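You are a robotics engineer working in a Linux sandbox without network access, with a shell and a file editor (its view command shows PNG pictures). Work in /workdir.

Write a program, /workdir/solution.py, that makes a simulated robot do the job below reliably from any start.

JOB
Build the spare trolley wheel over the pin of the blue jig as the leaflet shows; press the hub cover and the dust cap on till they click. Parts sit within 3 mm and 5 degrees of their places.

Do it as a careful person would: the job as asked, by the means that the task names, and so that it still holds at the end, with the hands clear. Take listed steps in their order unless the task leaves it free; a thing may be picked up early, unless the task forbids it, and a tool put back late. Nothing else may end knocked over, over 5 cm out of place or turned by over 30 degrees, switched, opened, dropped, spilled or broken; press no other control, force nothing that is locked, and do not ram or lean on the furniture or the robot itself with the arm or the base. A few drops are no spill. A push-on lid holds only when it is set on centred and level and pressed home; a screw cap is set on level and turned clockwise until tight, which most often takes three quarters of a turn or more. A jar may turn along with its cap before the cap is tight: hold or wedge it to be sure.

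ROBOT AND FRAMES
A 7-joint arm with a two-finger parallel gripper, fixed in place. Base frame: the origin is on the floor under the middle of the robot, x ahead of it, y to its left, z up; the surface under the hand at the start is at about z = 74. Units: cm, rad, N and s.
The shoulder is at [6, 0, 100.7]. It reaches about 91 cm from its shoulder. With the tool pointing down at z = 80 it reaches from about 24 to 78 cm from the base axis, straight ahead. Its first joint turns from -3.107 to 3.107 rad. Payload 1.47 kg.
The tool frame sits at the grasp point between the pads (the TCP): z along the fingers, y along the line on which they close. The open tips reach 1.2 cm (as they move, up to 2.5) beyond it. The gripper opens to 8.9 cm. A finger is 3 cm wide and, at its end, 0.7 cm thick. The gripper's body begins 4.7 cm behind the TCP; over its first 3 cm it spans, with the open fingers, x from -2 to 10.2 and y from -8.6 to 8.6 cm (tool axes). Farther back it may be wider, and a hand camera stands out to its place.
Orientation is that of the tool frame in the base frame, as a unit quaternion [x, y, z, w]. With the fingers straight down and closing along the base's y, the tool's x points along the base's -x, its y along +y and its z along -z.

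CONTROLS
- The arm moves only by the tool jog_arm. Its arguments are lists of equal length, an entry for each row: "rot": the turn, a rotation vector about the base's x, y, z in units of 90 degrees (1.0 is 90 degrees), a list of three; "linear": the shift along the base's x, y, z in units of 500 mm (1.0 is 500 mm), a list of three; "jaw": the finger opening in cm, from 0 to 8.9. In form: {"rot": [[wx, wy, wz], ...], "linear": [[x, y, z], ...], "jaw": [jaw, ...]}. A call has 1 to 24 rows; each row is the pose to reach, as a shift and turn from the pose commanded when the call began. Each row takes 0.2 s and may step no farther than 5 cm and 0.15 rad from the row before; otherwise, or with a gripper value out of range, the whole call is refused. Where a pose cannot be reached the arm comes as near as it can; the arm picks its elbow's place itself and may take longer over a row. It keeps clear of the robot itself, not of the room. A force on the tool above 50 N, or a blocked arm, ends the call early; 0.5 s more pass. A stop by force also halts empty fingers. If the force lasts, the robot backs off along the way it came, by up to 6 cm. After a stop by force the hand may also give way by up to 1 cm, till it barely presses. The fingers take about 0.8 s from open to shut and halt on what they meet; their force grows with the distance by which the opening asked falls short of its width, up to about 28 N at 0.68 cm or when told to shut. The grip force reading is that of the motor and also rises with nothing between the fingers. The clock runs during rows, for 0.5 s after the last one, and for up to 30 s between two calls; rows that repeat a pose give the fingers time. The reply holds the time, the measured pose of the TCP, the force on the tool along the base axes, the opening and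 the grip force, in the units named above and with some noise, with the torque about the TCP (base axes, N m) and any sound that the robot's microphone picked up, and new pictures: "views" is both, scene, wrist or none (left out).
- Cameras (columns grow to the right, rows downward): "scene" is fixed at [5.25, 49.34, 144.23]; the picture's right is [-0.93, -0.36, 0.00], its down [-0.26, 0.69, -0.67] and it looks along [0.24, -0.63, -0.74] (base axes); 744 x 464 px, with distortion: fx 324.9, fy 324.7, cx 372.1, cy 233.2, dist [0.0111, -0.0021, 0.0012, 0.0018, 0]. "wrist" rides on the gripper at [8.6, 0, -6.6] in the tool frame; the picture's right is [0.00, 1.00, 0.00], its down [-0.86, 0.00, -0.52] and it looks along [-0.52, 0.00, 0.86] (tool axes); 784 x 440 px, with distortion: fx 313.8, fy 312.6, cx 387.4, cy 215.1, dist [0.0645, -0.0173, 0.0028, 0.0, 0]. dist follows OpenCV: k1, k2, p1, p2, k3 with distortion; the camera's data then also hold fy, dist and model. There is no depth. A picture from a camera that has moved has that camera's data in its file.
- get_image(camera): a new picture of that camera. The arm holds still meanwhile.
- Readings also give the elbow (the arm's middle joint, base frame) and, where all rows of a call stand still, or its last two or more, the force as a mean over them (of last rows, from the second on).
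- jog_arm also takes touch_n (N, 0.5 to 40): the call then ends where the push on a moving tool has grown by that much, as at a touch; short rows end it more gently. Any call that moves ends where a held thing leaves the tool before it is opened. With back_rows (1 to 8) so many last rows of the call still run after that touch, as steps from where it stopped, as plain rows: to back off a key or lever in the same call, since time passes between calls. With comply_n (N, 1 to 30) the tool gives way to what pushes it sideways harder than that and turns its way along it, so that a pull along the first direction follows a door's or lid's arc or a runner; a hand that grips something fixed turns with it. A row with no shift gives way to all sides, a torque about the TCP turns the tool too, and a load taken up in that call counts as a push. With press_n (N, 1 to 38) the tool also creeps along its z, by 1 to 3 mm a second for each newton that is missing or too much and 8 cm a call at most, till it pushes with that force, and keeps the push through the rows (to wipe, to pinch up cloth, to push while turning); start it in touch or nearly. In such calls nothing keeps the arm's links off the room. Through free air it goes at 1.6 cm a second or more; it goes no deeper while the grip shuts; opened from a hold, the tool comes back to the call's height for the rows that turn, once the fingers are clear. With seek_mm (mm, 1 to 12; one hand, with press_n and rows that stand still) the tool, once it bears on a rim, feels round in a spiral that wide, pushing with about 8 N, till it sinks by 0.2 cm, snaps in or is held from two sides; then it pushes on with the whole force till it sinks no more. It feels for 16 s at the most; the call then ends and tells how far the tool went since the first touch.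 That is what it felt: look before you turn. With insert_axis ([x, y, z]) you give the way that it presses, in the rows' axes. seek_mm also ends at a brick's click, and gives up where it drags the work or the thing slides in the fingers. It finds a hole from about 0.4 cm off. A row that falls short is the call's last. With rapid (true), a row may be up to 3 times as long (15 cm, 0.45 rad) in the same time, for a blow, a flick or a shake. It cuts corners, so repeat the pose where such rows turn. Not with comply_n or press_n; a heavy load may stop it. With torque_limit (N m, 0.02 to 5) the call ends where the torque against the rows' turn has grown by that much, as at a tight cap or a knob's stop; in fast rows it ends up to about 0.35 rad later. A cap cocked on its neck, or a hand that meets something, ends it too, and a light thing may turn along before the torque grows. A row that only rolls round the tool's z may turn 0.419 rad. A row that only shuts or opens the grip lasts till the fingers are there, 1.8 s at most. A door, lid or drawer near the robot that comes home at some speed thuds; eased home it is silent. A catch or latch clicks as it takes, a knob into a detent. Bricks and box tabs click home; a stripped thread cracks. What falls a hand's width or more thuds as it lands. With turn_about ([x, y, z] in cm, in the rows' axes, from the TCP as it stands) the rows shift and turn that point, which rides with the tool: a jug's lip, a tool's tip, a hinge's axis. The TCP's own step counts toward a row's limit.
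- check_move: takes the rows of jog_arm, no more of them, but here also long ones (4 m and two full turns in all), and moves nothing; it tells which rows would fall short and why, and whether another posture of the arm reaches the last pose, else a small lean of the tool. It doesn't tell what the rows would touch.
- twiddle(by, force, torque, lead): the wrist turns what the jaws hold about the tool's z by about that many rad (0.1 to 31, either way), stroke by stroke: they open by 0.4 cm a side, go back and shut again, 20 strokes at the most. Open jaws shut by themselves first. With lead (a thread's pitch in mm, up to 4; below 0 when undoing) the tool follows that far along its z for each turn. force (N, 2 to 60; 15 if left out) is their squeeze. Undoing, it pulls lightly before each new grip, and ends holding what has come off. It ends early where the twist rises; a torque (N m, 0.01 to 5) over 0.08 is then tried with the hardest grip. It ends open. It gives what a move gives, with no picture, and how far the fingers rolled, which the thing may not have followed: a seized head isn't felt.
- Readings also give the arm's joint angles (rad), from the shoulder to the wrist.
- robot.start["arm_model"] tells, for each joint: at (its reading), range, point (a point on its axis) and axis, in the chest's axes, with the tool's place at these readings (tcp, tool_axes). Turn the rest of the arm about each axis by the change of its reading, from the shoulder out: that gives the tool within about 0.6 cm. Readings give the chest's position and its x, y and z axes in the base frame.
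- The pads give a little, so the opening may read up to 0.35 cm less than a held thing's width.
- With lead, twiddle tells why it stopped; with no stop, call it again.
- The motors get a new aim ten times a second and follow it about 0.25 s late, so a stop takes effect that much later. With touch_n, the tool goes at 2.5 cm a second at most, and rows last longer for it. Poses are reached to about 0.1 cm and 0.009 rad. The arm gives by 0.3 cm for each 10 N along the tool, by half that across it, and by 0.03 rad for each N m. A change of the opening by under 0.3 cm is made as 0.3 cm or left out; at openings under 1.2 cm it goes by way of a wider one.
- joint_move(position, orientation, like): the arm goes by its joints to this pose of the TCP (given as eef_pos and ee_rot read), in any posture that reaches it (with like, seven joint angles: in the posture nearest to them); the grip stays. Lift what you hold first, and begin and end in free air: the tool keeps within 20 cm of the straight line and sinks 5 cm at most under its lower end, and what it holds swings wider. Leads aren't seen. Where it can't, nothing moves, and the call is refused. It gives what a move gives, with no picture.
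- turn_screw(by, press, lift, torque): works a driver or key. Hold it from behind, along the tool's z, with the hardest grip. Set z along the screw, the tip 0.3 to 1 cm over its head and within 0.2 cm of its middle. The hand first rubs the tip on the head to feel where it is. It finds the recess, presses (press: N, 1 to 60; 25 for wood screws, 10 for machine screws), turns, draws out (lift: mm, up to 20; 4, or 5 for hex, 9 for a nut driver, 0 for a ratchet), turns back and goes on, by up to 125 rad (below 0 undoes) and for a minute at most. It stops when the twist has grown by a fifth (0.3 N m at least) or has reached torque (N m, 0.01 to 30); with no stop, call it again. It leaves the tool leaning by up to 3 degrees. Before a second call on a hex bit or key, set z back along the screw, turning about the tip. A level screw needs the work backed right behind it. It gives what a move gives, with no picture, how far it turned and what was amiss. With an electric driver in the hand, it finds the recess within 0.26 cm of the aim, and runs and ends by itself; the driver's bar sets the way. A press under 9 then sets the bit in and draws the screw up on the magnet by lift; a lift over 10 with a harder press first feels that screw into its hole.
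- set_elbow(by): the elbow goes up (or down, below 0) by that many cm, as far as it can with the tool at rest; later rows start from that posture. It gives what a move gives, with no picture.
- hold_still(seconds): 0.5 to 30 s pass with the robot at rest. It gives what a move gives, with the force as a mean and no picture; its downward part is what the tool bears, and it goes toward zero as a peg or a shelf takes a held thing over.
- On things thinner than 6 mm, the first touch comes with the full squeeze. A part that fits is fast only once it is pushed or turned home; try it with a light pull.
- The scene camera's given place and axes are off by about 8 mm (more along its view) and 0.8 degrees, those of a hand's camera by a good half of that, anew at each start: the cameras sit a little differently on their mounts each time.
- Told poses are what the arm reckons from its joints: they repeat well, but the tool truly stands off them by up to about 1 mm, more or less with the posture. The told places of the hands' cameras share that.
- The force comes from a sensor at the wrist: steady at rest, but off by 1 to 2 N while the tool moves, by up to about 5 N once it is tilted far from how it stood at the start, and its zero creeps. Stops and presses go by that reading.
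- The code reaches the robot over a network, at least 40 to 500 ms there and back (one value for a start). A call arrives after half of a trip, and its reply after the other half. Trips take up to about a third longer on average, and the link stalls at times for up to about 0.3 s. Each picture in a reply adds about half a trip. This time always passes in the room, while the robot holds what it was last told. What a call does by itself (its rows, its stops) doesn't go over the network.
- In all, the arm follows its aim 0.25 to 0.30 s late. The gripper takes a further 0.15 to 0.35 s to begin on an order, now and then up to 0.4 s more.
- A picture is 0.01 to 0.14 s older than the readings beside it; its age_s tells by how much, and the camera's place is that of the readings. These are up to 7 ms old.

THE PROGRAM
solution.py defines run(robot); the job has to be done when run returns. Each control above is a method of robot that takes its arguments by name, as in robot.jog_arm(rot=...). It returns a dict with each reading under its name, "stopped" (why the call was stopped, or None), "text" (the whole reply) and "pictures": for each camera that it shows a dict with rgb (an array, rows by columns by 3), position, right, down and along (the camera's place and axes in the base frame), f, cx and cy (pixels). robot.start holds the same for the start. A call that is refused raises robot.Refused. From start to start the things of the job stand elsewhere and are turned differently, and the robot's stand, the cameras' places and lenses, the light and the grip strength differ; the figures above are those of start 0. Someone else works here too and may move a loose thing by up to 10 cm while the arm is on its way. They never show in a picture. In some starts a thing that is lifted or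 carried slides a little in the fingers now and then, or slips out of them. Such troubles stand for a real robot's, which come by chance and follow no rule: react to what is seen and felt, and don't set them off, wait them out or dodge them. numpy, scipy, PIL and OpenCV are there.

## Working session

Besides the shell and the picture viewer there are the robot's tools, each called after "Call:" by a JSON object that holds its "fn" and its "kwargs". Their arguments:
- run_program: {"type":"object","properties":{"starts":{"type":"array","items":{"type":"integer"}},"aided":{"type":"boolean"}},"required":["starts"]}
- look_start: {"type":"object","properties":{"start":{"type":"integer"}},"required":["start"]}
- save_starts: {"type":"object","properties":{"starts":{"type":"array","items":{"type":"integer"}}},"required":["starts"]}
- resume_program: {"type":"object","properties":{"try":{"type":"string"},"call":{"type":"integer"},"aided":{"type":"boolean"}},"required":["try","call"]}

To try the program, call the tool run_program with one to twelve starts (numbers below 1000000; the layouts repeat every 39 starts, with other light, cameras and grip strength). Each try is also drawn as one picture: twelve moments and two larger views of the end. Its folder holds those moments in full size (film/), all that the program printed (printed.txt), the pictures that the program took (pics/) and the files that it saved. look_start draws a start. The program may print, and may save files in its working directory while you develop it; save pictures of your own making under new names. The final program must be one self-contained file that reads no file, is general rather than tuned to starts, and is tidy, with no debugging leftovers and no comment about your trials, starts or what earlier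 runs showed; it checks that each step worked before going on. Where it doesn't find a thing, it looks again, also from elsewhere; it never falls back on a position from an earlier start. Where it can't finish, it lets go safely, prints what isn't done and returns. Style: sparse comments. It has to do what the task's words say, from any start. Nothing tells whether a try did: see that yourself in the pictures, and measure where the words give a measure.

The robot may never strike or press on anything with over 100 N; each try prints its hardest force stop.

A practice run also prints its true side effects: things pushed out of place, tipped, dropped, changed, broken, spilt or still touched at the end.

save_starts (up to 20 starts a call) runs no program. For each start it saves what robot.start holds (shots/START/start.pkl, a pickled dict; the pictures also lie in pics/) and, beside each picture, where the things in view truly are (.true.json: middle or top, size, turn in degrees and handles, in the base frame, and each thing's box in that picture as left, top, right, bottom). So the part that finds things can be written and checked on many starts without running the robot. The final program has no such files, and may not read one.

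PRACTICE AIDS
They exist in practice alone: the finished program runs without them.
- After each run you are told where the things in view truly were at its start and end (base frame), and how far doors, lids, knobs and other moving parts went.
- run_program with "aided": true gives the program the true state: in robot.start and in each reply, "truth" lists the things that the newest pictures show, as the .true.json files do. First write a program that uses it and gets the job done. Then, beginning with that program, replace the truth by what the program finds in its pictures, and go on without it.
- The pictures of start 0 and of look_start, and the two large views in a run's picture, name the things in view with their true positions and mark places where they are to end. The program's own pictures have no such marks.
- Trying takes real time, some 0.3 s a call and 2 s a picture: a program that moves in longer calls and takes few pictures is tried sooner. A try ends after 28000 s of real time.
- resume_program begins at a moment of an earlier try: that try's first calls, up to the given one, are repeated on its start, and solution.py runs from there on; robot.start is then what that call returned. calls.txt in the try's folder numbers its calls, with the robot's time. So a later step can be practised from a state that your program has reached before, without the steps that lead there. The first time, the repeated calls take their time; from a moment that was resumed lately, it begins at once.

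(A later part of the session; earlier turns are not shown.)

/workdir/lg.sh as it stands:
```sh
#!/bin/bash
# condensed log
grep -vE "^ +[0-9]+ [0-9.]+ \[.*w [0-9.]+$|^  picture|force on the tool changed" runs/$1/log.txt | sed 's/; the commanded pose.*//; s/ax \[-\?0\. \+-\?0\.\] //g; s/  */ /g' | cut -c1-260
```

Call:
{"fn": "run_program", "kwargs": {"starts": [229,227,234,235,236,237,238,239,240,241,242,243]}}

```text
start 229: the program ran to its end; ended at 428 s after 254 calls; force stops 0; side effects: none; picture: runs/035_start229/film.png
truly, at the start (base frame, cm): axle sleeve middle [73.5, -2.3, 77.7], turned -87.0 degrees; ball bearing middle [66.7, 20.9, 74.5], turned -52.0 degrees; spacer tube middle [77.4, 17.8, 75.3], turned 21.0 degrees; hub dish middle [71.1, 36.5, 75.5], turned -99.0 degrees; wheel tyre middle [48.2, 30.3, 75.2], turned 74.0 degrees; ball bearing middle [67.4, 13.6, 74.5], turned -95.0 degrees; hub cover middle [46.2, 11.2, 75.3], turned 128.0 degrees; dust cap middle [59.7, 0.7, 74.6], turned 117.0 degrees; flat brown box left side middle [42.8, -23.8, 74.1], turned to 0.0 degrees (shut 90.0, open 0.0); ink carton middle [36.0, -15.6, 74.9], turned -86.0 degrees; flat brown box left front ear middle [33.6, -23.8, 74.1], turned to -0.0 degrees (shut 90.0, open 0.0); cable carton middle [49.5, -15.8, 74.8], turned -93.0 degrees; flat brown box left back ear middle [52.0, -23.9, 74.1], turned to 0.0 degrees (shut 90.0, open 0.0); flat brown box middle [42.8, -36.0, 74.1], turned -90.0 degrees; flat brown box front wall middle [33.7, -36.0, 74.1], turned to -0.0 degrees (shut 90.0, open 0.0); flat brown box wall top middle [30.8, -36.0, 74.1], turned to -0.0 degrees (shut 90.0, open 0.0)
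truly, at the end (base frame, cm): axle sleeve middle [60.5, 16.0, 77.8], turned -64.0 degrees; wheel tyre middle [60.5, 16.0, 77.1], turned 55.0 degrees; hub cover middle [60.5, 16.0, 78.5], turned 130.0 degrees; dust cap middle [60.5, 16.0, 79.6], turned 132.0 degrees; peg block middle [73.5, -2.3, 75.3], turned -87.0 degrees; wheel leaflet middle [91.1, 17.2, 87.3], turned -92.0 degrees; retaining ring middle [60.2, 48.0, 74.6], turned 90.0 degrees; thumb nut middle [67.2, 48.2, 74.8], turned 90.0 degrees; retaining ring middle [53.0, 48.3, 74.6], turned 90.0 degrees; cable carton middle [49.5, -15.8, 74.8], turned -93.0 degrees; thumb nut middle [74.0, 47.8, 74.8], turned 90.0 degrees
truly, parts that move: flat brown box left side turns from 90 (shut) to 0 (open) degrees: 0 at the start, 0 to 0 on the way, 0 at the end; flat brown box left front ear turns from 90 (shut) to 0 (open) degrees: -0 at the start, -0 to -0 on the way, -0 at the end; flat brown box left back ear turns from 90 (shut) to 0 (open) degrees: 0 at the start, 0 to 0 on the way, 0 at the end; flat brown box front wall turns from 90 (shut) to 0 (open) degrees: -0 at the start, -0 to -0 on the way, -0 at the end; flat brown box wall top turns from 90 (shut) to 0 (open) degrees: -0 at the start, -0 to -0 on the way, -0 at the end; flat brown box left lid wing turns from 90 (shut) to 0 (open) degrees: 0 at the start, 0 to 0 on the way, 0 at the end; flat brown box lid flap turns from 90 (shut) to 0 (open) degrees: 0 at the start, 0 to 0 on the way, 0 at the end; flat brown box lid turns from 90 (shut) to 0 (open) degrees: -0 at the start, -0 to -0 on the way, -0 at the end
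The wheel is built.

start 227: the program ran to its end; ended at 487 s after 281 calls; force stops 0; side effects: none; picture: runs/035_start227/film.png
truly, at the start (base frame, cm): axle sleeve middle [70.2, 8.0, 77.7], turned -66.0 degrees; ball bearing middle [69.1, -3.0, 74.5], turned -63.0 degrees; spacer tube middle [58.0, -11.7, 75.3], turned -174.0 degrees; hub dish middle [65.7, 24.7, 75.5], turned 146.0 degrees; wheel tyre middle [49.1, 37.2, 75.2], turned 12.0 degrees; ball bearing middle [50.9, -2.8, 74.5], turned -161.0 degrees; hub cover middle [39.0, 12.7, 75.3], turned -92.0 degrees; dust cap middle [62.2, 10.0, 74.6], turned 166.0 degrees; retaining ring middle [48.0, 53.3, 74.6], turned 90.0 degrees
truly, at the end (base frame, cm): axle sleeve middle [55.5, 21.0, 77.8], turned -47.0 degrees; wheel tyre middle [55.4, 20.9, 77.1], turned -6.0 degrees; hub cover middle [55.4, 20.9, 78.5], turned -89.0 degrees; dust cap middle [55.4, 20.9, 79.6], turned -172.0 degrees; peg block middle [70.2, 8.0, 75.3], turned -66.0 degrees; wheel leaflet middle [86.8, 17.7, 87.3], turned -89.0 degrees; retaining ring middle [55.2, 53.0, 74.6], turned 90.0 degrees; thumb nut middle [62.2, 53.2, 74.8], turned 90.0 degrees; retaining ring middle [48.0, 53.3, 74.6], turned 90.0 degrees; cable carton middle [44.5, -10.8, 74.8], turned -93.0 degrees; thumb nut middle [69.0, 52.8, 74.8], turned 90.0 degrees
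truly, parts that move: flat brown box left back ear turns from 90 (shut) to 0 (open) degrees: 0 at the start, 0 to 0 on the way, 0 at the end; flat brown box left lid wing turns from 90 (shut) to 0 (open) degrees: 0 at the start, 0 to 0 on the way, 0 at the end; flat brown box left side turns from 90 (shut) to 0 (open) degrees: 0 at the start, 0 to 0 on the way, 0 at the end; flat brown box left front ear turns from 90 (shut) to 0 (open) degrees: -0 at the start, -0 to -0 on the way, -0 at the end; flat brown box lid flap turns from 90 (shut) to 0 (open) degrees: 0 at the start, 0 to 0 on the way, 0 at the end; flat brown box lid turns from 90 (shut) to 0 (open) degrees: -0 at the start, -0 to -0 on the way, -0 at the end; flat brown box back wall turns from 90 (shut) to 0 (open) degrees: -0 at the start, -0 to -0 on the way, -0 at the end
The wheel is built.

start 234: the program ran to its end; ended at 492 s after 300 calls; force stops 0; side effects: none; picture: runs/035_start234/film.png
truly, at the start (base frame, cm): axle sleeve middle [76.4, 20.3, 77.7], turned -87.0 degrees; ball bearing middle [58.7, 31.6, 74.5], turned -143.0 degrees; spacer tube middle [42.4, 3.2, 75.3], turned 119.0 degrees; hub dish middle [74.7, 33.7, 75.5], turned -94.0 degrees; wheel tyre middle [45.8, 29.7, 75.2], turned 98.0 degrees; ball bearing middle [64.7, 29.1, 74.5], turned -161.0 degrees; hub cover middle [45.6, 12.8, 75.3], turned -167.0 degrees; dust cap middle [67.5, 10.7, 74.6], turned 67.0 degrees; retaining ring middle [53.0, 53.3, 74.6], turned 90.0 degrees
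truly, at the end (base frame, cm): axle sleeve middle [60.5, 21.0, 77.7], turned -84.0 degrees; wheel tyre middle [60.5, 21.0, 77.1], turned 83.0 degrees; hub cover middle [60.5, 21.0, 78.5], turned -164.0 degrees; dust cap middle [60.5, 21.0, 79.6], turned 101.0 degrees; peg block middle [76.4, 20.3, 75.3], turned -87.0 degrees; wheel leaflet middle [91.4, 21.0, 87.3], turned -90.0 degrees; retaining ring middle [60.2, 53.0, 74.6], turned 90.0 degrees; retaining ring middle [53.0, 53.3, 74.6], turned 90.0 degrees; cable carton middle [49.5, -10.8, 74.8], turned -93.0 degrees
truly, parts that move: flat brown box left back ear turns from 90 (shut) to 0 (open) degrees: 0 at the start, 0 to 0 on the way, 0 at the end; flat brown box left lid wing turns from 90 (shut) to 0 (open) degrees: 0 at the start, 0 to 0 on the way, 0 at the end; flat brown box left side turns from 90 (shut) to 0 (open) degrees: 0 at the start, 0 to 0 on the way, 0 at the end; flat brown box left front ear turns from 90 (shut) to 0 (open) degrees: -0 at the start, -0 to -0 on the way, -0 at the end; flat brown box front wall turns from 90 (shut) to 0 (open) degrees: -0 at the start, -0 to -0 on the way, -0 at the end; flat brown box lid flap turns from 90 (shut) to 0 (open) degrees: 0 at the start, 0 to 0 on the way, 0 at the end
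The wheel is built.

start 235: the program ran to its end; ended at 473 s after 315 calls; force stops 0; side effects: none; picture: runs/035_start235/film.png
truly, at the start (base frame, cm): axle sleeve middle [66.5, 1.4, 77.7], turned -103.0 degrees; ball bearing middle [71.6, 27.9, 74.5], turned 74.0 degrees; spacer tube middle [73.1, 16.8, 75.3], turned -177.0 degrees; hub dish middle [69.9, 43.1, 75.5], turned -78.0 degrees; wheel tyre middle [49.7, 39.3, 75.2], turned -82.0 degrees; ball bearing middle [65.3, 12.9, 74.5], turned -167.0 degrees; hub cover middle [44.2, 9.7, 75.3], turned 60.0 degrees; dust cap middle [57.2, 13.4, 74.6], turned -173.0 degrees; retaining ring middle [53.0, 53.3, 74.6], turned 90.0 degrees; retaining ring middle [52.5, 60.5, 74.6], turned 90.0 degrees; retaining ring middle [60.2, 53.0, 74.6], turned 90.0 degrees
truly, at the end (base frame, cm): axle sleeve middle [60.5, 21.0, 77.8], turned -75.0 degrees; wheel tyre middle [60.4, 21.0, 77.1], turned -104.0 degrees; ball bearing middle [60.4, 21.0, 79.4], turned -94.0 degrees; hub cover middle [60.4, 21.0, 78.5], turned 65.0 degrees; dust cap middle [60.4, 21.0, 79.6], turned 141.0 degrees; peg block middle [66.5, 1.4, 75.3], turned -103.0 degrees; wheel leaflet middle [91.4, 21.0, 87.3], turned -90.0 degrees; retaining ring middle [60.2, 53.0, 74.6], turned 90.0 degrees; thumb nut middle [67.2, 53.2, 74.8], turned 90.0 degrees; retaining ring middle [53.0, 53.3, 74.6], turned 90.0 degrees; cable carton middle [49.5, -10.8, 74.8], turned -93.0 degrees; thumb nut middle [74.0, 52.8, 74.8], turned 90.0 degrees
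truly, parts that move: flat brown box left back ear turns from 90 (shut) to 0 (open) degrees: 0 at the start, 0 to 0 on the way, 0 at the end; flat brown box left lid wing turns from 90 (shut) to 0 (open) degrees: 0 at the start, 0 to 0 on the way, 0 at the end; flat brown box left side turns from 90 (shut) to 0 (open) degrees: 0 at the start, 0 to 0 on the way, 0 at the end; flat brown box left front ear turns from 90 (shut) to 0 (open) degrees: -0 at the start, -0 to -0 on the way, -0 at the end; flat brown box lid flap turns from 90 (shut) to 0 (open) degrees: 0 at the start, 0 to 0 on the way, 0 at the end
The wheel is built.

start 236: the program ran to its end; ended at 405 s after 251 calls; force stops 0; side effects: none; picture: runs/035_start236/film.png
truly, at the start (base frame, cm): axle sleeve middle [81.0, -7.6, 77.7], turned -107.0 degrees; ball bearing middle [83.6, -18.4, 74.5], turned 119.0 degrees; spacer tube middle [70.8, -2.5, 75.3], turned -50.0 degrees; hub dish middle [70.1, 20.5, 75.5], turned -12.0 degrees; wheel tyre middle [55.2, 24.1, 75.2], turned -176.0 degrees; ball bearing middle [76.6, 1.0, 74.5], turned -26.0 degrees; hub cover middle [56.1, -2.4, 75.3], turned 136.0 degrees; dust cap middle [50.2, 11.8, 74.6], turned 67.0 degrees; retaining ring middle [58.0, 38.3, 74.6], turned 90.0 degrees; retaining ring middle [57.5, 45.5, 74.6], turned 90.0 degrees; retaining ring middle [65.2, 38.0, 74.6], turned 90.0 degrees; retaining ring middle [64.8, 45.3, 74.6], turned 90.0 degrees
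truly, at the end (base frame, cm): axle sleeve middle [65.5, 6.0, 77.8], turned -97.0 degrees; ball bearing middle [65.4, 6.0, 79.4], turned 153.0 degrees; wheel tyre middle [65.4, 6.0, 77.1], turned 163.0 degrees; hub cover middle [65.4, 6.0, 78.5], turned 144.0 degrees; dust cap middle [65.4, 6.0, 79.6], turned 59.0 degrees; peg block middle [81.0, -7.6, 75.3], turned -107.0 degrees; wheel leaflet middle [96.3, 7.7, 87.3], turned -90.0 degrees; retaining ring middle [65.2, 38.0, 74.6], turned 90.0 degrees; thumb nut middle [72.2, 38.2, 74.8], turned 90.0 degrees; retaining ring middle [58.0, 38.3, 74.6], turned 90.0 degrees; cable carton middle [54.5, -25.8, 74.8], turned -93.0 degrees; thumb nut middle [79.0, 37.8, 74.8], turned 90.0 degrees
truly, parts that move: flat brown box left back ear turns from 90 (shut) to 0 (open) degrees: 0 at the start, 0 to 0 on the way, 0 at the end; flat brown box left lid wing turns from 90 (shut) to 0 (open) degrees: 0 at the start, 0 to 0 on the way, 0 at the end; flat brown box left side turns from 90 (shut) to 0 (open) degrees: 0 at the start, 0 to 0 on the way, 0 at the end; flat brown box left front ear turns from 90 (shut) to 0 (open) degrees: -0 at the start, -0 to -0 on the way, -0 at the end; flat brown box lid flap turns from 90 (shut) to 0 (open) degrees: 0 at the start, 0 to 0 on the way, 0 at the end; flat brown box lid turns from 90 (shut) to 0 (open) degrees: -0 at the start, -0 to -0 on the way, -0 at the end
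The wheel is built.

start 237: the program ran to its end; ended at 422 s after 287 calls; force stops 0; side effects: none; picture: runs/035_start237/film.png
truly, at the start (base frame, cm): axle sleeve middle [75.5, 3.3, 77.7], turned -112.0 degrees; ball bearing middle [59.3, 4.8, 74.5], turned 165.0 degrees; spacer tube middle [49.5, 16.7, 75.3], turned -88.0 degrees; hub dish middle [70.7, 35.5, 75.5], turned -83.0 degrees; wheel tyre middle [52.8, 34.6, 75.2], turned -16.0 degrees; ball bearing middle [63.2, -5.5, 74.5], turned 132.0 degrees; hub cover middle [70.7, 16.1, 75.3], turned -171.0 degrees; dust cap middle [83.5, -6.3, 74.6], turned 132.0 degrees; retaining ring middle [53.0, 48.3, 74.6], turned 90.0 degrees
truly, at the end (base frame, cm): axle sleeve middle [60.5, 16.0, 77.8], turned -98.0 degrees; wheel tyre middle [60.5, 16.0, 77.1], turned -36.0 degrees; hub cover middle [60.5, 15.9, 78.5], turned -174.0 degrees; dust cap middle [60.5, 15.9, 79.6], turned 154.0 degrees; peg block middle [75.5, 3.3, 75.3], turned -112.0 degrees; wheel leaflet middle [90.8, 22.5, 87.3], turned -90.0 degrees; retaining ring middle [60.2, 48.0, 74.6], turned 90.0 degrees; thumb nut middle [67.2, 48.2, 74.8], turned 90.0 degrees; retaining ring middle [53.0, 48.3, 74.6], turned 90.0 degrees; cable carton middle [49.5, -15.8, 74.8], turned -93.0 degrees; thumb nut middle [74.0, 47.8, 74.8], turned 90.0 degrees
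truly, parts that move: flat brown box left back ear turns from 90 (shut) to 0 (open) degrees: 0 at the start, 0 to 0 on the way, 0 at the end; flat brown box left lid wing turns from 90 (shut) to 0 (open) degrees: 0 at the start, 0 to 0 on the way, 0 at the end; flat brown box left side turns from 90 (shut) to 0 (open) degrees: 0 at the start, 0 to 0 on the way, 0 at the end; flat brown box left front ear turns from 90 (shut) to 0 (open) degrees: -0 at the start, -0 to -0 on the way, -0 at the end; flat brown box lid flap turns from 90 (shut) to 0 (open) degrees: 0 at the start, 0 to 0 on the way, 0 at the end; flat brown box lid turns from 90 (shut) to 0 (open) degrees: -0 at the start, -0 to -0 on the way, -0 at the end
The wheel is built.

start 238: the program ran to its end; ended at 525 s after 324 calls; force stops 0; side effects: none; picture: runs/035_start238/film.png
truly, at the start (base frame, cm): axle sleeve middle [68.6, 16.4, 77.7], turned -99.0 degrees; ball bearing middle [45.6, 29.4, 74.5], turned -40.0 degrees; spacer tube middle [58.6, 15.0, 75.3], turned 151.0 degrees; hub dish middle [66.7, 39.1, 75.5], turned -98.0 degrees; wheel tyre middle [52.5, 43.5, 75.2], turned -90.0 degrees; ball bearing middle [35.9, 32.8, 74.5], turned 5.0 degrees; hub cover middle [45.2, 8.0, 75.3], turned -29.0 degrees; dust cap middle [69.3, 7.3, 74.6], turned -159.0 degrees
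truly, at the end (base frame, cm): axle sleeve middle [55.5, 26.0, 77.8], turned 0.0 degrees; wheel tyre middle [55.4, 25.9, 77.1], turned -106.0 degrees; hub cover middle [55.4, 25.9, 78.5], turned -12.0 degrees; dust cap middle [55.4, 25.9, 79.6], turned 172.0 degrees; peg block middle [68.6, 16.4, 75.3], turned -99.0 degrees; wheel leaflet middle [86.9, 29.0, 87.3], turned -89.0 degrees; retaining ring middle [55.2, 58.0, 74.6], turned 90.0 degrees; thumb nut middle [62.2, 58.2, 74.8], turned 90.0 degrees; retaining ring middle [48.0, 58.3, 74.6], turned 90.0 degrees; cable carton middle [44.5, -5.8, 74.8], turned -93.0 degrees; thumb nut middle [69.0, 57.8, 74.8], turned 90.0 degrees
truly, parts that move: flat brown box left lid wing turns from 90 (shut) to 0 (open) degrees: 0 at the start, 0 to 0 on the way, 0 at the end; flat brown box left back ear turns from 90 (shut) to 0 (open) degrees: 0 at the start, 0 to 0 on the way, 0 at the end; flat brown box left side turns from 90 (shut) to 0 (open) degrees: 0 at the start, 0 to 0 on the way, 0 at the end; flat brown box lid turns from 90 (shut) to 0 (open) degrees: -0 at the start, -0 to -0 on the way, -0 at the end; flat brown box lid flap turns from 90 (shut) to 0 (open) degrees: 0 at the start, 0 to 0 on the way, 0 at the end; flat brown box left front ear turns from 90 (shut) to 0 (open) degrees: -0 at the start, -0 to -0 on the way, -0 at the end; flat brown box back wall turns from 90 (shut) to 0 (open) degrees: -0 at the start, -0 to -0 on the way, -0 at the end
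The wheel is built.

start 239: the program ran to its end; ended at 767 s after 350 calls; force stops 0; side effects: none; picture: runs/035_start239/film.png
truly, at the start (base frame, cm): axle sleeve middle [71.7, -4.9, 77.7], turned -93.0 degrees; ball bearing middle [73.1, 9.3, 74.5], turned 54.0 degrees; spacer tube middle [46.3, -1.9, 75.3], turned -114.0 degrees; hub dish middle [61.8, 26.5, 75.5], turned -156.0 degrees; wheel tyre middle [35.3, 15.8, 75.2], turned 29.0 degrees; ball bearing middle [65.2, 10.7, 74.5], turned 125.0 degrees; hub cover middle [56.4, -7.5, 75.3], turned 105.0 degrees; dust cap middle [62.2, -19.1, 74.6], turned -143.0 degrees; retaining ring middle [48.0, 38.3, 74.6], turned 90.0 degrees; retaining ring middle [55.2, 38.0, 74.6], turned 90.0 degrees; retaining ring middle [47.5, 45.5, 74.6], turned 90.0 degrees; retaining ring middle [54.8, 45.3, 74.6], turned 90.0 degrees; thumb nut middle [62.2, 38.2, 74.8], turned 90.0 degrees; retaining ring middle [62.0, 45.4, 74.6], turned 90.0 degrees; thumb nut middle [69.0, 37.8, 74.8], turned 90.0 degrees; steel ball middle [69.5, 45.3, 75.9], turned 90.0 degrees
truly, at the end (base frame, cm): axle sleeve middle [55.5, 6.0, 77.7], turned -84.0 degrees; ball bearing middle [55.4, 6.0, 79.4], turned 52.0 degrees; wheel tyre middle [55.4, 6.0, 77.1], turned 7.0 degrees; hub cover middle [55.4, 6.0, 78.5], turned 120.0 degrees; dust cap middle [55.4, 6.0, 79.6], turned -122.0 degrees; peg block middle [71.7, -4.9, 75.3], turned -93.0 degrees; wheel leaflet middle [86.9, 2.5, 87.3], turned -90.0 degrees; retaining ring middle [55.2, 38.0, 74.6], turned 90.0 degrees; thumb nut middle [62.2, 38.2, 74.8], turned 90.0 degrees; retaining ring middle [48.0, 38.3, 74.6], turned 90.0 degrees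; cable carton middle [44.5, -25.8, 74.8], turned -93.0 degrees; thumb nut middle [69.0, 37.8, 74.8], turned 90.0 degrees
truly, parts that move: flat brown box left lid wing turns from 90 (shut) to 0 (open) degrees: 0 at the start, 0 to 0 on the way, 0 at the end; flat brown box left back ear turns from 90 (shut) to 0 (open) degrees: 0 at the start, 0 to 0 on the way, 0 at the end; flat brown box left side turns from 90 (shut) to 0 (open) degrees: 0 at the start, 0 to 0 on the way, 0 at the end; flat brown box left front ear turns from 90 (shut) to 0 (open) degrees: -0 at the start, -0 to -0 on the way, -0 at the end; flat brown box lid flap turns from 90 (shut) to 0 (open) degrees: 0 at the start, 0 to 0 on the way, 0 at the end; flat brown box lid turns from 90 (shut) to 0 (open) degrees: -0 at the start, -0 to -0 on the way, -0 at the end; flat brown box back wall turns from 90 (shut) to 0 (open) degrees: -0 at the start, -0 to -0 on the way, -0 at the end
The wheel is built.

start 240: the program ran to its end; ended at 407 s after 254 calls; force stops 0; side effects: none; picture: runs/035_start240/film.png
truly, at the start (base frame, cm): axle sleeve middle [73.2, 7.1, 77.7], turned -103.0 degrees; ball bearing middle [72.5, 15.8, 74.5], turned 7.0 degrees; spacer tube middle [82.6, -8.2, 75.3], turned 43.0 degrees; hub dish middle [72.2, 27.5, 75.5], turned -87.0 degrees; wheel tyre middle [42.1, 26.4, 75.2], turned -158.0 degrees; ball bearing middle [56.5, 41.8, 74.5], turned -95.0 degrees; hub cover middle [45.3, 2.6, 75.3], turned 148.0 degrees; dust cap middle [58.5, 2.3, 74.6], turned -18.0 degrees; retaining ring middle [53.0, 48.3, 74.6], turned 90.0 degrees; retaining ring middle [60.2, 48.0, 74.6], turned 90.0 degrees; retaining ring middle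 [52.5, 55.5, 74.6], turned 90.0 degrees; thumb nut middle [67.2, 48.2, 74.8], turned 90.0 degrees; retaining ring middle [59.8, 55.3, 74.6], turned 90.0 degrees
truly, at the end (base frame, cm): axle sleeve middle [60.5, 16.0, 77.7], turned -90.0 degrees; wheel tyre middle [60.5, 16.0, 77.1], turned -177.0 degrees; hub cover middle [60.5, 15.9, 78.5], turned 161.0 degrees; dust cap middle [60.5, 15.9, 79.6], turned -4.0 degrees; peg block middle [73.2, 7.1, 75.3], turned -103.0 degrees; wheel leaflet middle [91.4, 16.0, 87.3], turned -90.0 degrees; retaining ring middle [60.2, 48.0, 74.6], turned 90.0 degrees; thumb nut middle [67.2, 48.2, 74.8], turned 90.0 degrees; retaining ring middle [53.0, 48.3, 74.6], turned 90.0 degrees; cable carton middle [49.5, -15.8, 74.8], turned -93.0 degrees; thumb nut middle [74.0, 47.8, 74.8], turned 90.0 degrees
truly, parts that move: flat brown box left back ear turns from 90 (shut) to 0 (open) degrees: 0 at the start, 0 to 0 on the way, 0 at the end; flat brown box left lid wing turns from 90 (shut) to 0 (open) degrees: 0 at the start, 0 to 0 on the way, 0 at the end; flat brown box left side turns from 90 (shut) to 0 (open) degrees: 0 at the start, 0 to 0 on the way, 0 at the end; flat brown box left front ear turns from 90 (shut) to 0 (open) degrees: -0 at the start, -0 to -0 on the way, -0 at the end; flat brown box lid flap turns from 90 (shut) to 0 (open) degrees: 0 at the start, 0 to 0 on the way, 0 at the end; flat brown box lid turns from 90 (shut) to 0 (open) degrees: -0 at the start, -0 to -0 on the way, -0 at the end
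The wheel is built.

start 241: the program ran to its end; ended at 419 s after 267 calls; force stops 0; side effects: none; picture: runs/035_start241/film.png
truly, at the start (base frame, cm): axle sleeve middle [66.5, 29.0, 77.7], turned -57.0 degrees; ball bearing middle [68.1, 20.3, 74.5], turned 137.0 degrees; spacer tube middle [74.8, 11.1, 75.3], turned -170.0 degrees; hub dish middle [48.6, 23.3, 75.5], turned 49.0 degrees; wheel tyre middle [53.0, 43.7, 75.2], turned 0.0 degrees; ball bearing middle [73.9, 38.5, 74.5], turned 164.0 degrees; hub cover middle [40.9, 9.7, 75.3], turned -1.0 degrees; dust cap middle [61.4, 11.3, 74.6], turned -99.0 degrees; flat brown box left side middle [42.8, -13.8, 74.1], turned to 0.0 degrees (shut 90.0, open 0.0); flat brown box left back ear middle [52.0, -13.8, 74.1], turned to 0.0 degrees (shut 90.0, open 0.0); cable carton middle [49.5, -5.8, 74.8], turned -93.0 degrees; flat brown box left front ear middle [33.6, -13.8, 74.1], turned to -0.0 degrees (shut 90.0, open 0.0); flat brown box middle [42.8, -26.0, 74.1], turned -90.0 degrees; ink carton middle [36.0, -5.6, 74.9], turned -86.0 degrees; flat brown box back wall middle [52.0, -26.0, 74.1], turned to -0.0 degrees (shut 90.0, open 0.0); flat brown box front wall middle [33.7, -26.0, 74.1], turned to -0.0 degrees (shut 90.0, open 0.0)
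truly, at the end (base frame, cm): axle sleeve middle [60.5, 26.0, 77.8], turned -56.0 degrees; wheel tyre middle [60.4, 26.0, 77.1], turned -19.0 degrees; ball bearing middle [60.4, 26.0, 79.4], turned 167.0 degrees; hub cover middle [60.4, 26.0, 78.5], turned 9.0 degrees; dust cap middle [60.4, 26.0, 79.6], turned -82.0 degrees; peg block middle [66.5, 29.0, 75.3], turned -57.0 degrees; wheel leaflet middle [89.2, 33.9, 87.3], turned -91.0 degrees; retaining ring middle [60.2, 58.0, 74.6], turned 90.0 degrees; thumb nut middle [67.2, 58.2, 74.8], turned 90.0 degrees; retaining ring middle [53.0, 58.3, 74.6], turned 90.0 degrees; cable carton middle [49.5, -5.8, 74.8], turned -93.0 degrees; thumb nut middle [74.0, 57.8, 74.8], turned 90.0 degrees
truly, parts that move: flat brown box left side turns from 90 (shut) to 0 (open) degrees: 0 at the start, 0 to 0 on the way, 0 at the end; flat brown box left back ear turns from 90 (shut) to 0 (open) degrees: 0 at the start, 0 to 0 on the way, 0 at the end; flat brown box left front ear turns from 90 (shut) to 0 (open) degrees: -0 at the start, -0 to -0 on the way, -0 at the end; flat brown box back wall turns from 90 (shut) to 0 (open) degrees: -0 at the start, -0 to -0 on the way, -0 at the end; flat brown box front wall turns from 90 (shut) to 0 (open) degrees: -0 at the start, -0 to -0 on the way, -0 at the end; flat brown box left lid wing turns from 90 (shut) to 0 (open) degrees: 0 at the start, 0 to 0 on the way, 0 at the end; flat brown box lid flap turns from 90 (shut) to 0 (open) degrees: 0 at the start, 0 to 0 on the way, 0 at the end; flat brown box lid turns from 90 (shut) to 0 (open) degrees: -0 at the start, -0 to -0 on the way, -0 at the end
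The wheel is built.

start 242: the program ran to its end; ended at 473 s after 279 calls; force stops 0; side effects: none; picture: runs/035_start242/film.png
truly, at the start (base frame, cm): axle sleeve middle [67.2, 5.6, 77.7], turned -122.0 degrees; ball bearing middle [72.7, -19.9, 74.5], turned 16.0 degrees; spacer tube middle [73.1, 13.5, 75.3], turned -56.0 degrees; hub dish middle [68.8, 27.7, 75.5], turned 163.0 degrees; wheel tyre middle [51.1, 24.4, 75.2], turned 176.0 degrees; ball bearing middle [69.3, -7.7, 74.5], turned -62.0 degrees; hub cover middle [50.2, 4.8, 75.3], turned -23.0 degrees; dust cap middle [48.5, -8.4, 74.6], turned 7.0 degrees; cable carton middle [49.5, -20.8, 74.8], turned -93.0 degrees; ink carton middle [36.0, -20.6, 74.9], turned -86.0 degrees; flat brown box left side middle [42.8, -28.8, 74.1], turned to 0.0 degrees (shut 90.0, open 0.0); flat brown box left back ear middle [52.0, -28.8, 74.1], turned to 0.0 degrees (shut 90.0, open 0.0); flat brown box left front ear middle [33.6, -28.8, 74.1], turned to -0.0 degrees (shut 90.0, open 0.0); flat brown box left lid wing middle [61.0, -29.9, 74.1], turned to 0.0 degrees (shut 90.0, open 0.0); peg block middle [67.2, 5.6, 75.3], turned -122.0 degrees; flat brown box middle [42.8, -41.0, 74.1], turned -90.0 degrees
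truly, at the end (base frame, cm): axle sleeve middle [60.5, 11.0, 77.7], turned -115.0 degrees; wheel tyre middle [60.4, 11.0, 77.1], turned 159.0 degrees; hub cover middle [60.5, 11.0, 78.5], turned -17.0 degrees; dust cap middle [60.5, 11.0, 79.6], turned 30.0 degrees; peg block middle [67.2, 5.6, 75.3], turned -122.0 degrees; wheel leaflet middle [89.7, 21.3, 87.3], turned -91.0 degrees; retaining ring middle [60.2, 43.0, 74.6], turned 90.0 degrees; thumb nut middle [67.2, 43.2, 74.8], turned 90.0 degrees; retaining ring middle [53.0, 43.3, 74.6], turned 90.0 degrees; cable carton middle [49.5, -20.8, 74.8], turned -93.0 degrees; thumb nut middle [74.0, 42.8, 74.8], turned 90.0 degrees
truly, parts that move: flat brown box left side turns from 90 (shut) to 0 (open) degrees: 0 at the start, 0 to 0 on the way, 0 at the end; flat brown box left back ear turns from 90 (shut) to 0 (open) degrees: 0 at the start, 0 to 0 on the way, 0 at the end; flat brown box left front ear turns from 90 (shut) to 0 (open) degrees: -0 at the start, -0 to -0 on the way, -0 at the end; flat brown box left lid wing turns from 90 (shut) to 0 (open) degrees: 0 at the start, 0 to 0 on the way, 0 at the end; flat brown box lid flap turns from 90 (shut) to 0 (open) degrees: 0 at the start, 0 to 0 on the way, 0 at the end; flat brown box lid turns from 90 (shut) to 0 (open) degrees: -0 at the start, -0 to -0 on the way, -0 at the end; flat brown box back wall turns from 90 (shut) to 0 (open) degrees: -0 at the start, -0 to -0 on the way, -0 at the end
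The wheel is built.

start 243: the program ran to its end; ended at 407 s after 256 calls; force stops 0; side effects: none; picture: runs/035_start243/film.png
truly, at the start (base frame, cm): axle sleeve middle [71.5, -7.0, 77.7], turned -122.0 degrees; ball bearing middle [74.2, 19.9, 74.5], turned 159.0 degrees; spacer tube middle [72.8, 8.5, 75.3], turned 20.0 degrees; hub dish middle [77.5, 33.1, 75.5], turned -77.0 degrees; wheel tyre middle [46.6, 25.3, 75.2], turned 2.0 degrees; ball bearing middle [53.7, 6.2, 74.5], turned -93.0 degrees; hub cover middle [56.2, -4.6, 75.3], turned -141.0 degrees; dust cap middle [76.5, -17.0, 74.6], turned -9.0 degrees; retaining ring middle [58.0, 43.3, 74.6], turned 90.0 degrees
truly, at the end (base frame, cm): axle sleeve middle [65.5, 11.0, 77.7], turned -105.0 degrees; wheel tyre middle [65.5, 11.0, 77.1], turned -19.0 degrees; hub cover middle [65.5, 11.0, 78.5], turned -126.0 degrees; dust cap middle [65.5, 11.0, 79.6], turned 15.0 degrees; peg block middle [71.5, -7.0, 75.3], turned -122.0 degrees; wheel leaflet middle [96.5, 20.5, 87.3], turned -88.0 degrees; retaining ring middle [65.2, 43.0, 74.6], turned 90.0 degrees; thumb nut middle [72.2, 43.2, 74.8], turned 90.0 degrees; retaining ring middle [58.0, 43.3, 74.6], turned 90.0 degrees; cable carton middle [54.5, -20.8, 74.8], turned -93.0 degrees; thumb nut middle [79.0, 42.8, 74.8], turned 90.0 degrees
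truly, parts that move: flat brown box left back ear turns from 90 (shut) to 0 (open) degrees: 0 at the start, 0 to 0 on the way, 0 at the end; flat brown box left lid wing turns from 90 (shut) to 0 (open) degrees: 0 at the start, 0 to 0 on the way, 0 at the end; flat brown box left side turns from 90 (shut) to 0 (open) degrees: 0 at the start, 0 to 0 on the way, 0 at the end; flat brown box left front ear turns from 90 (shut) to 0 (open) degrees: -0 at the start, -0 to -0 on the way, -0 at the end; flat brown box lid flap turns from 90 (shut) to 0 (open) degrees: 0 at the start, 0 to 0 on the way, 0 at the end; flat brown box lid turns from 90 (shut) to 0 (open) degrees: -0 at the start, -0 to -0 on the way, -0 at the end; flat brown box back wall turns from 90 (shut) to 0 (open) degrees: -0 at the start, -0 to -0 on the way, -0 at the end
The wheel is built.
```

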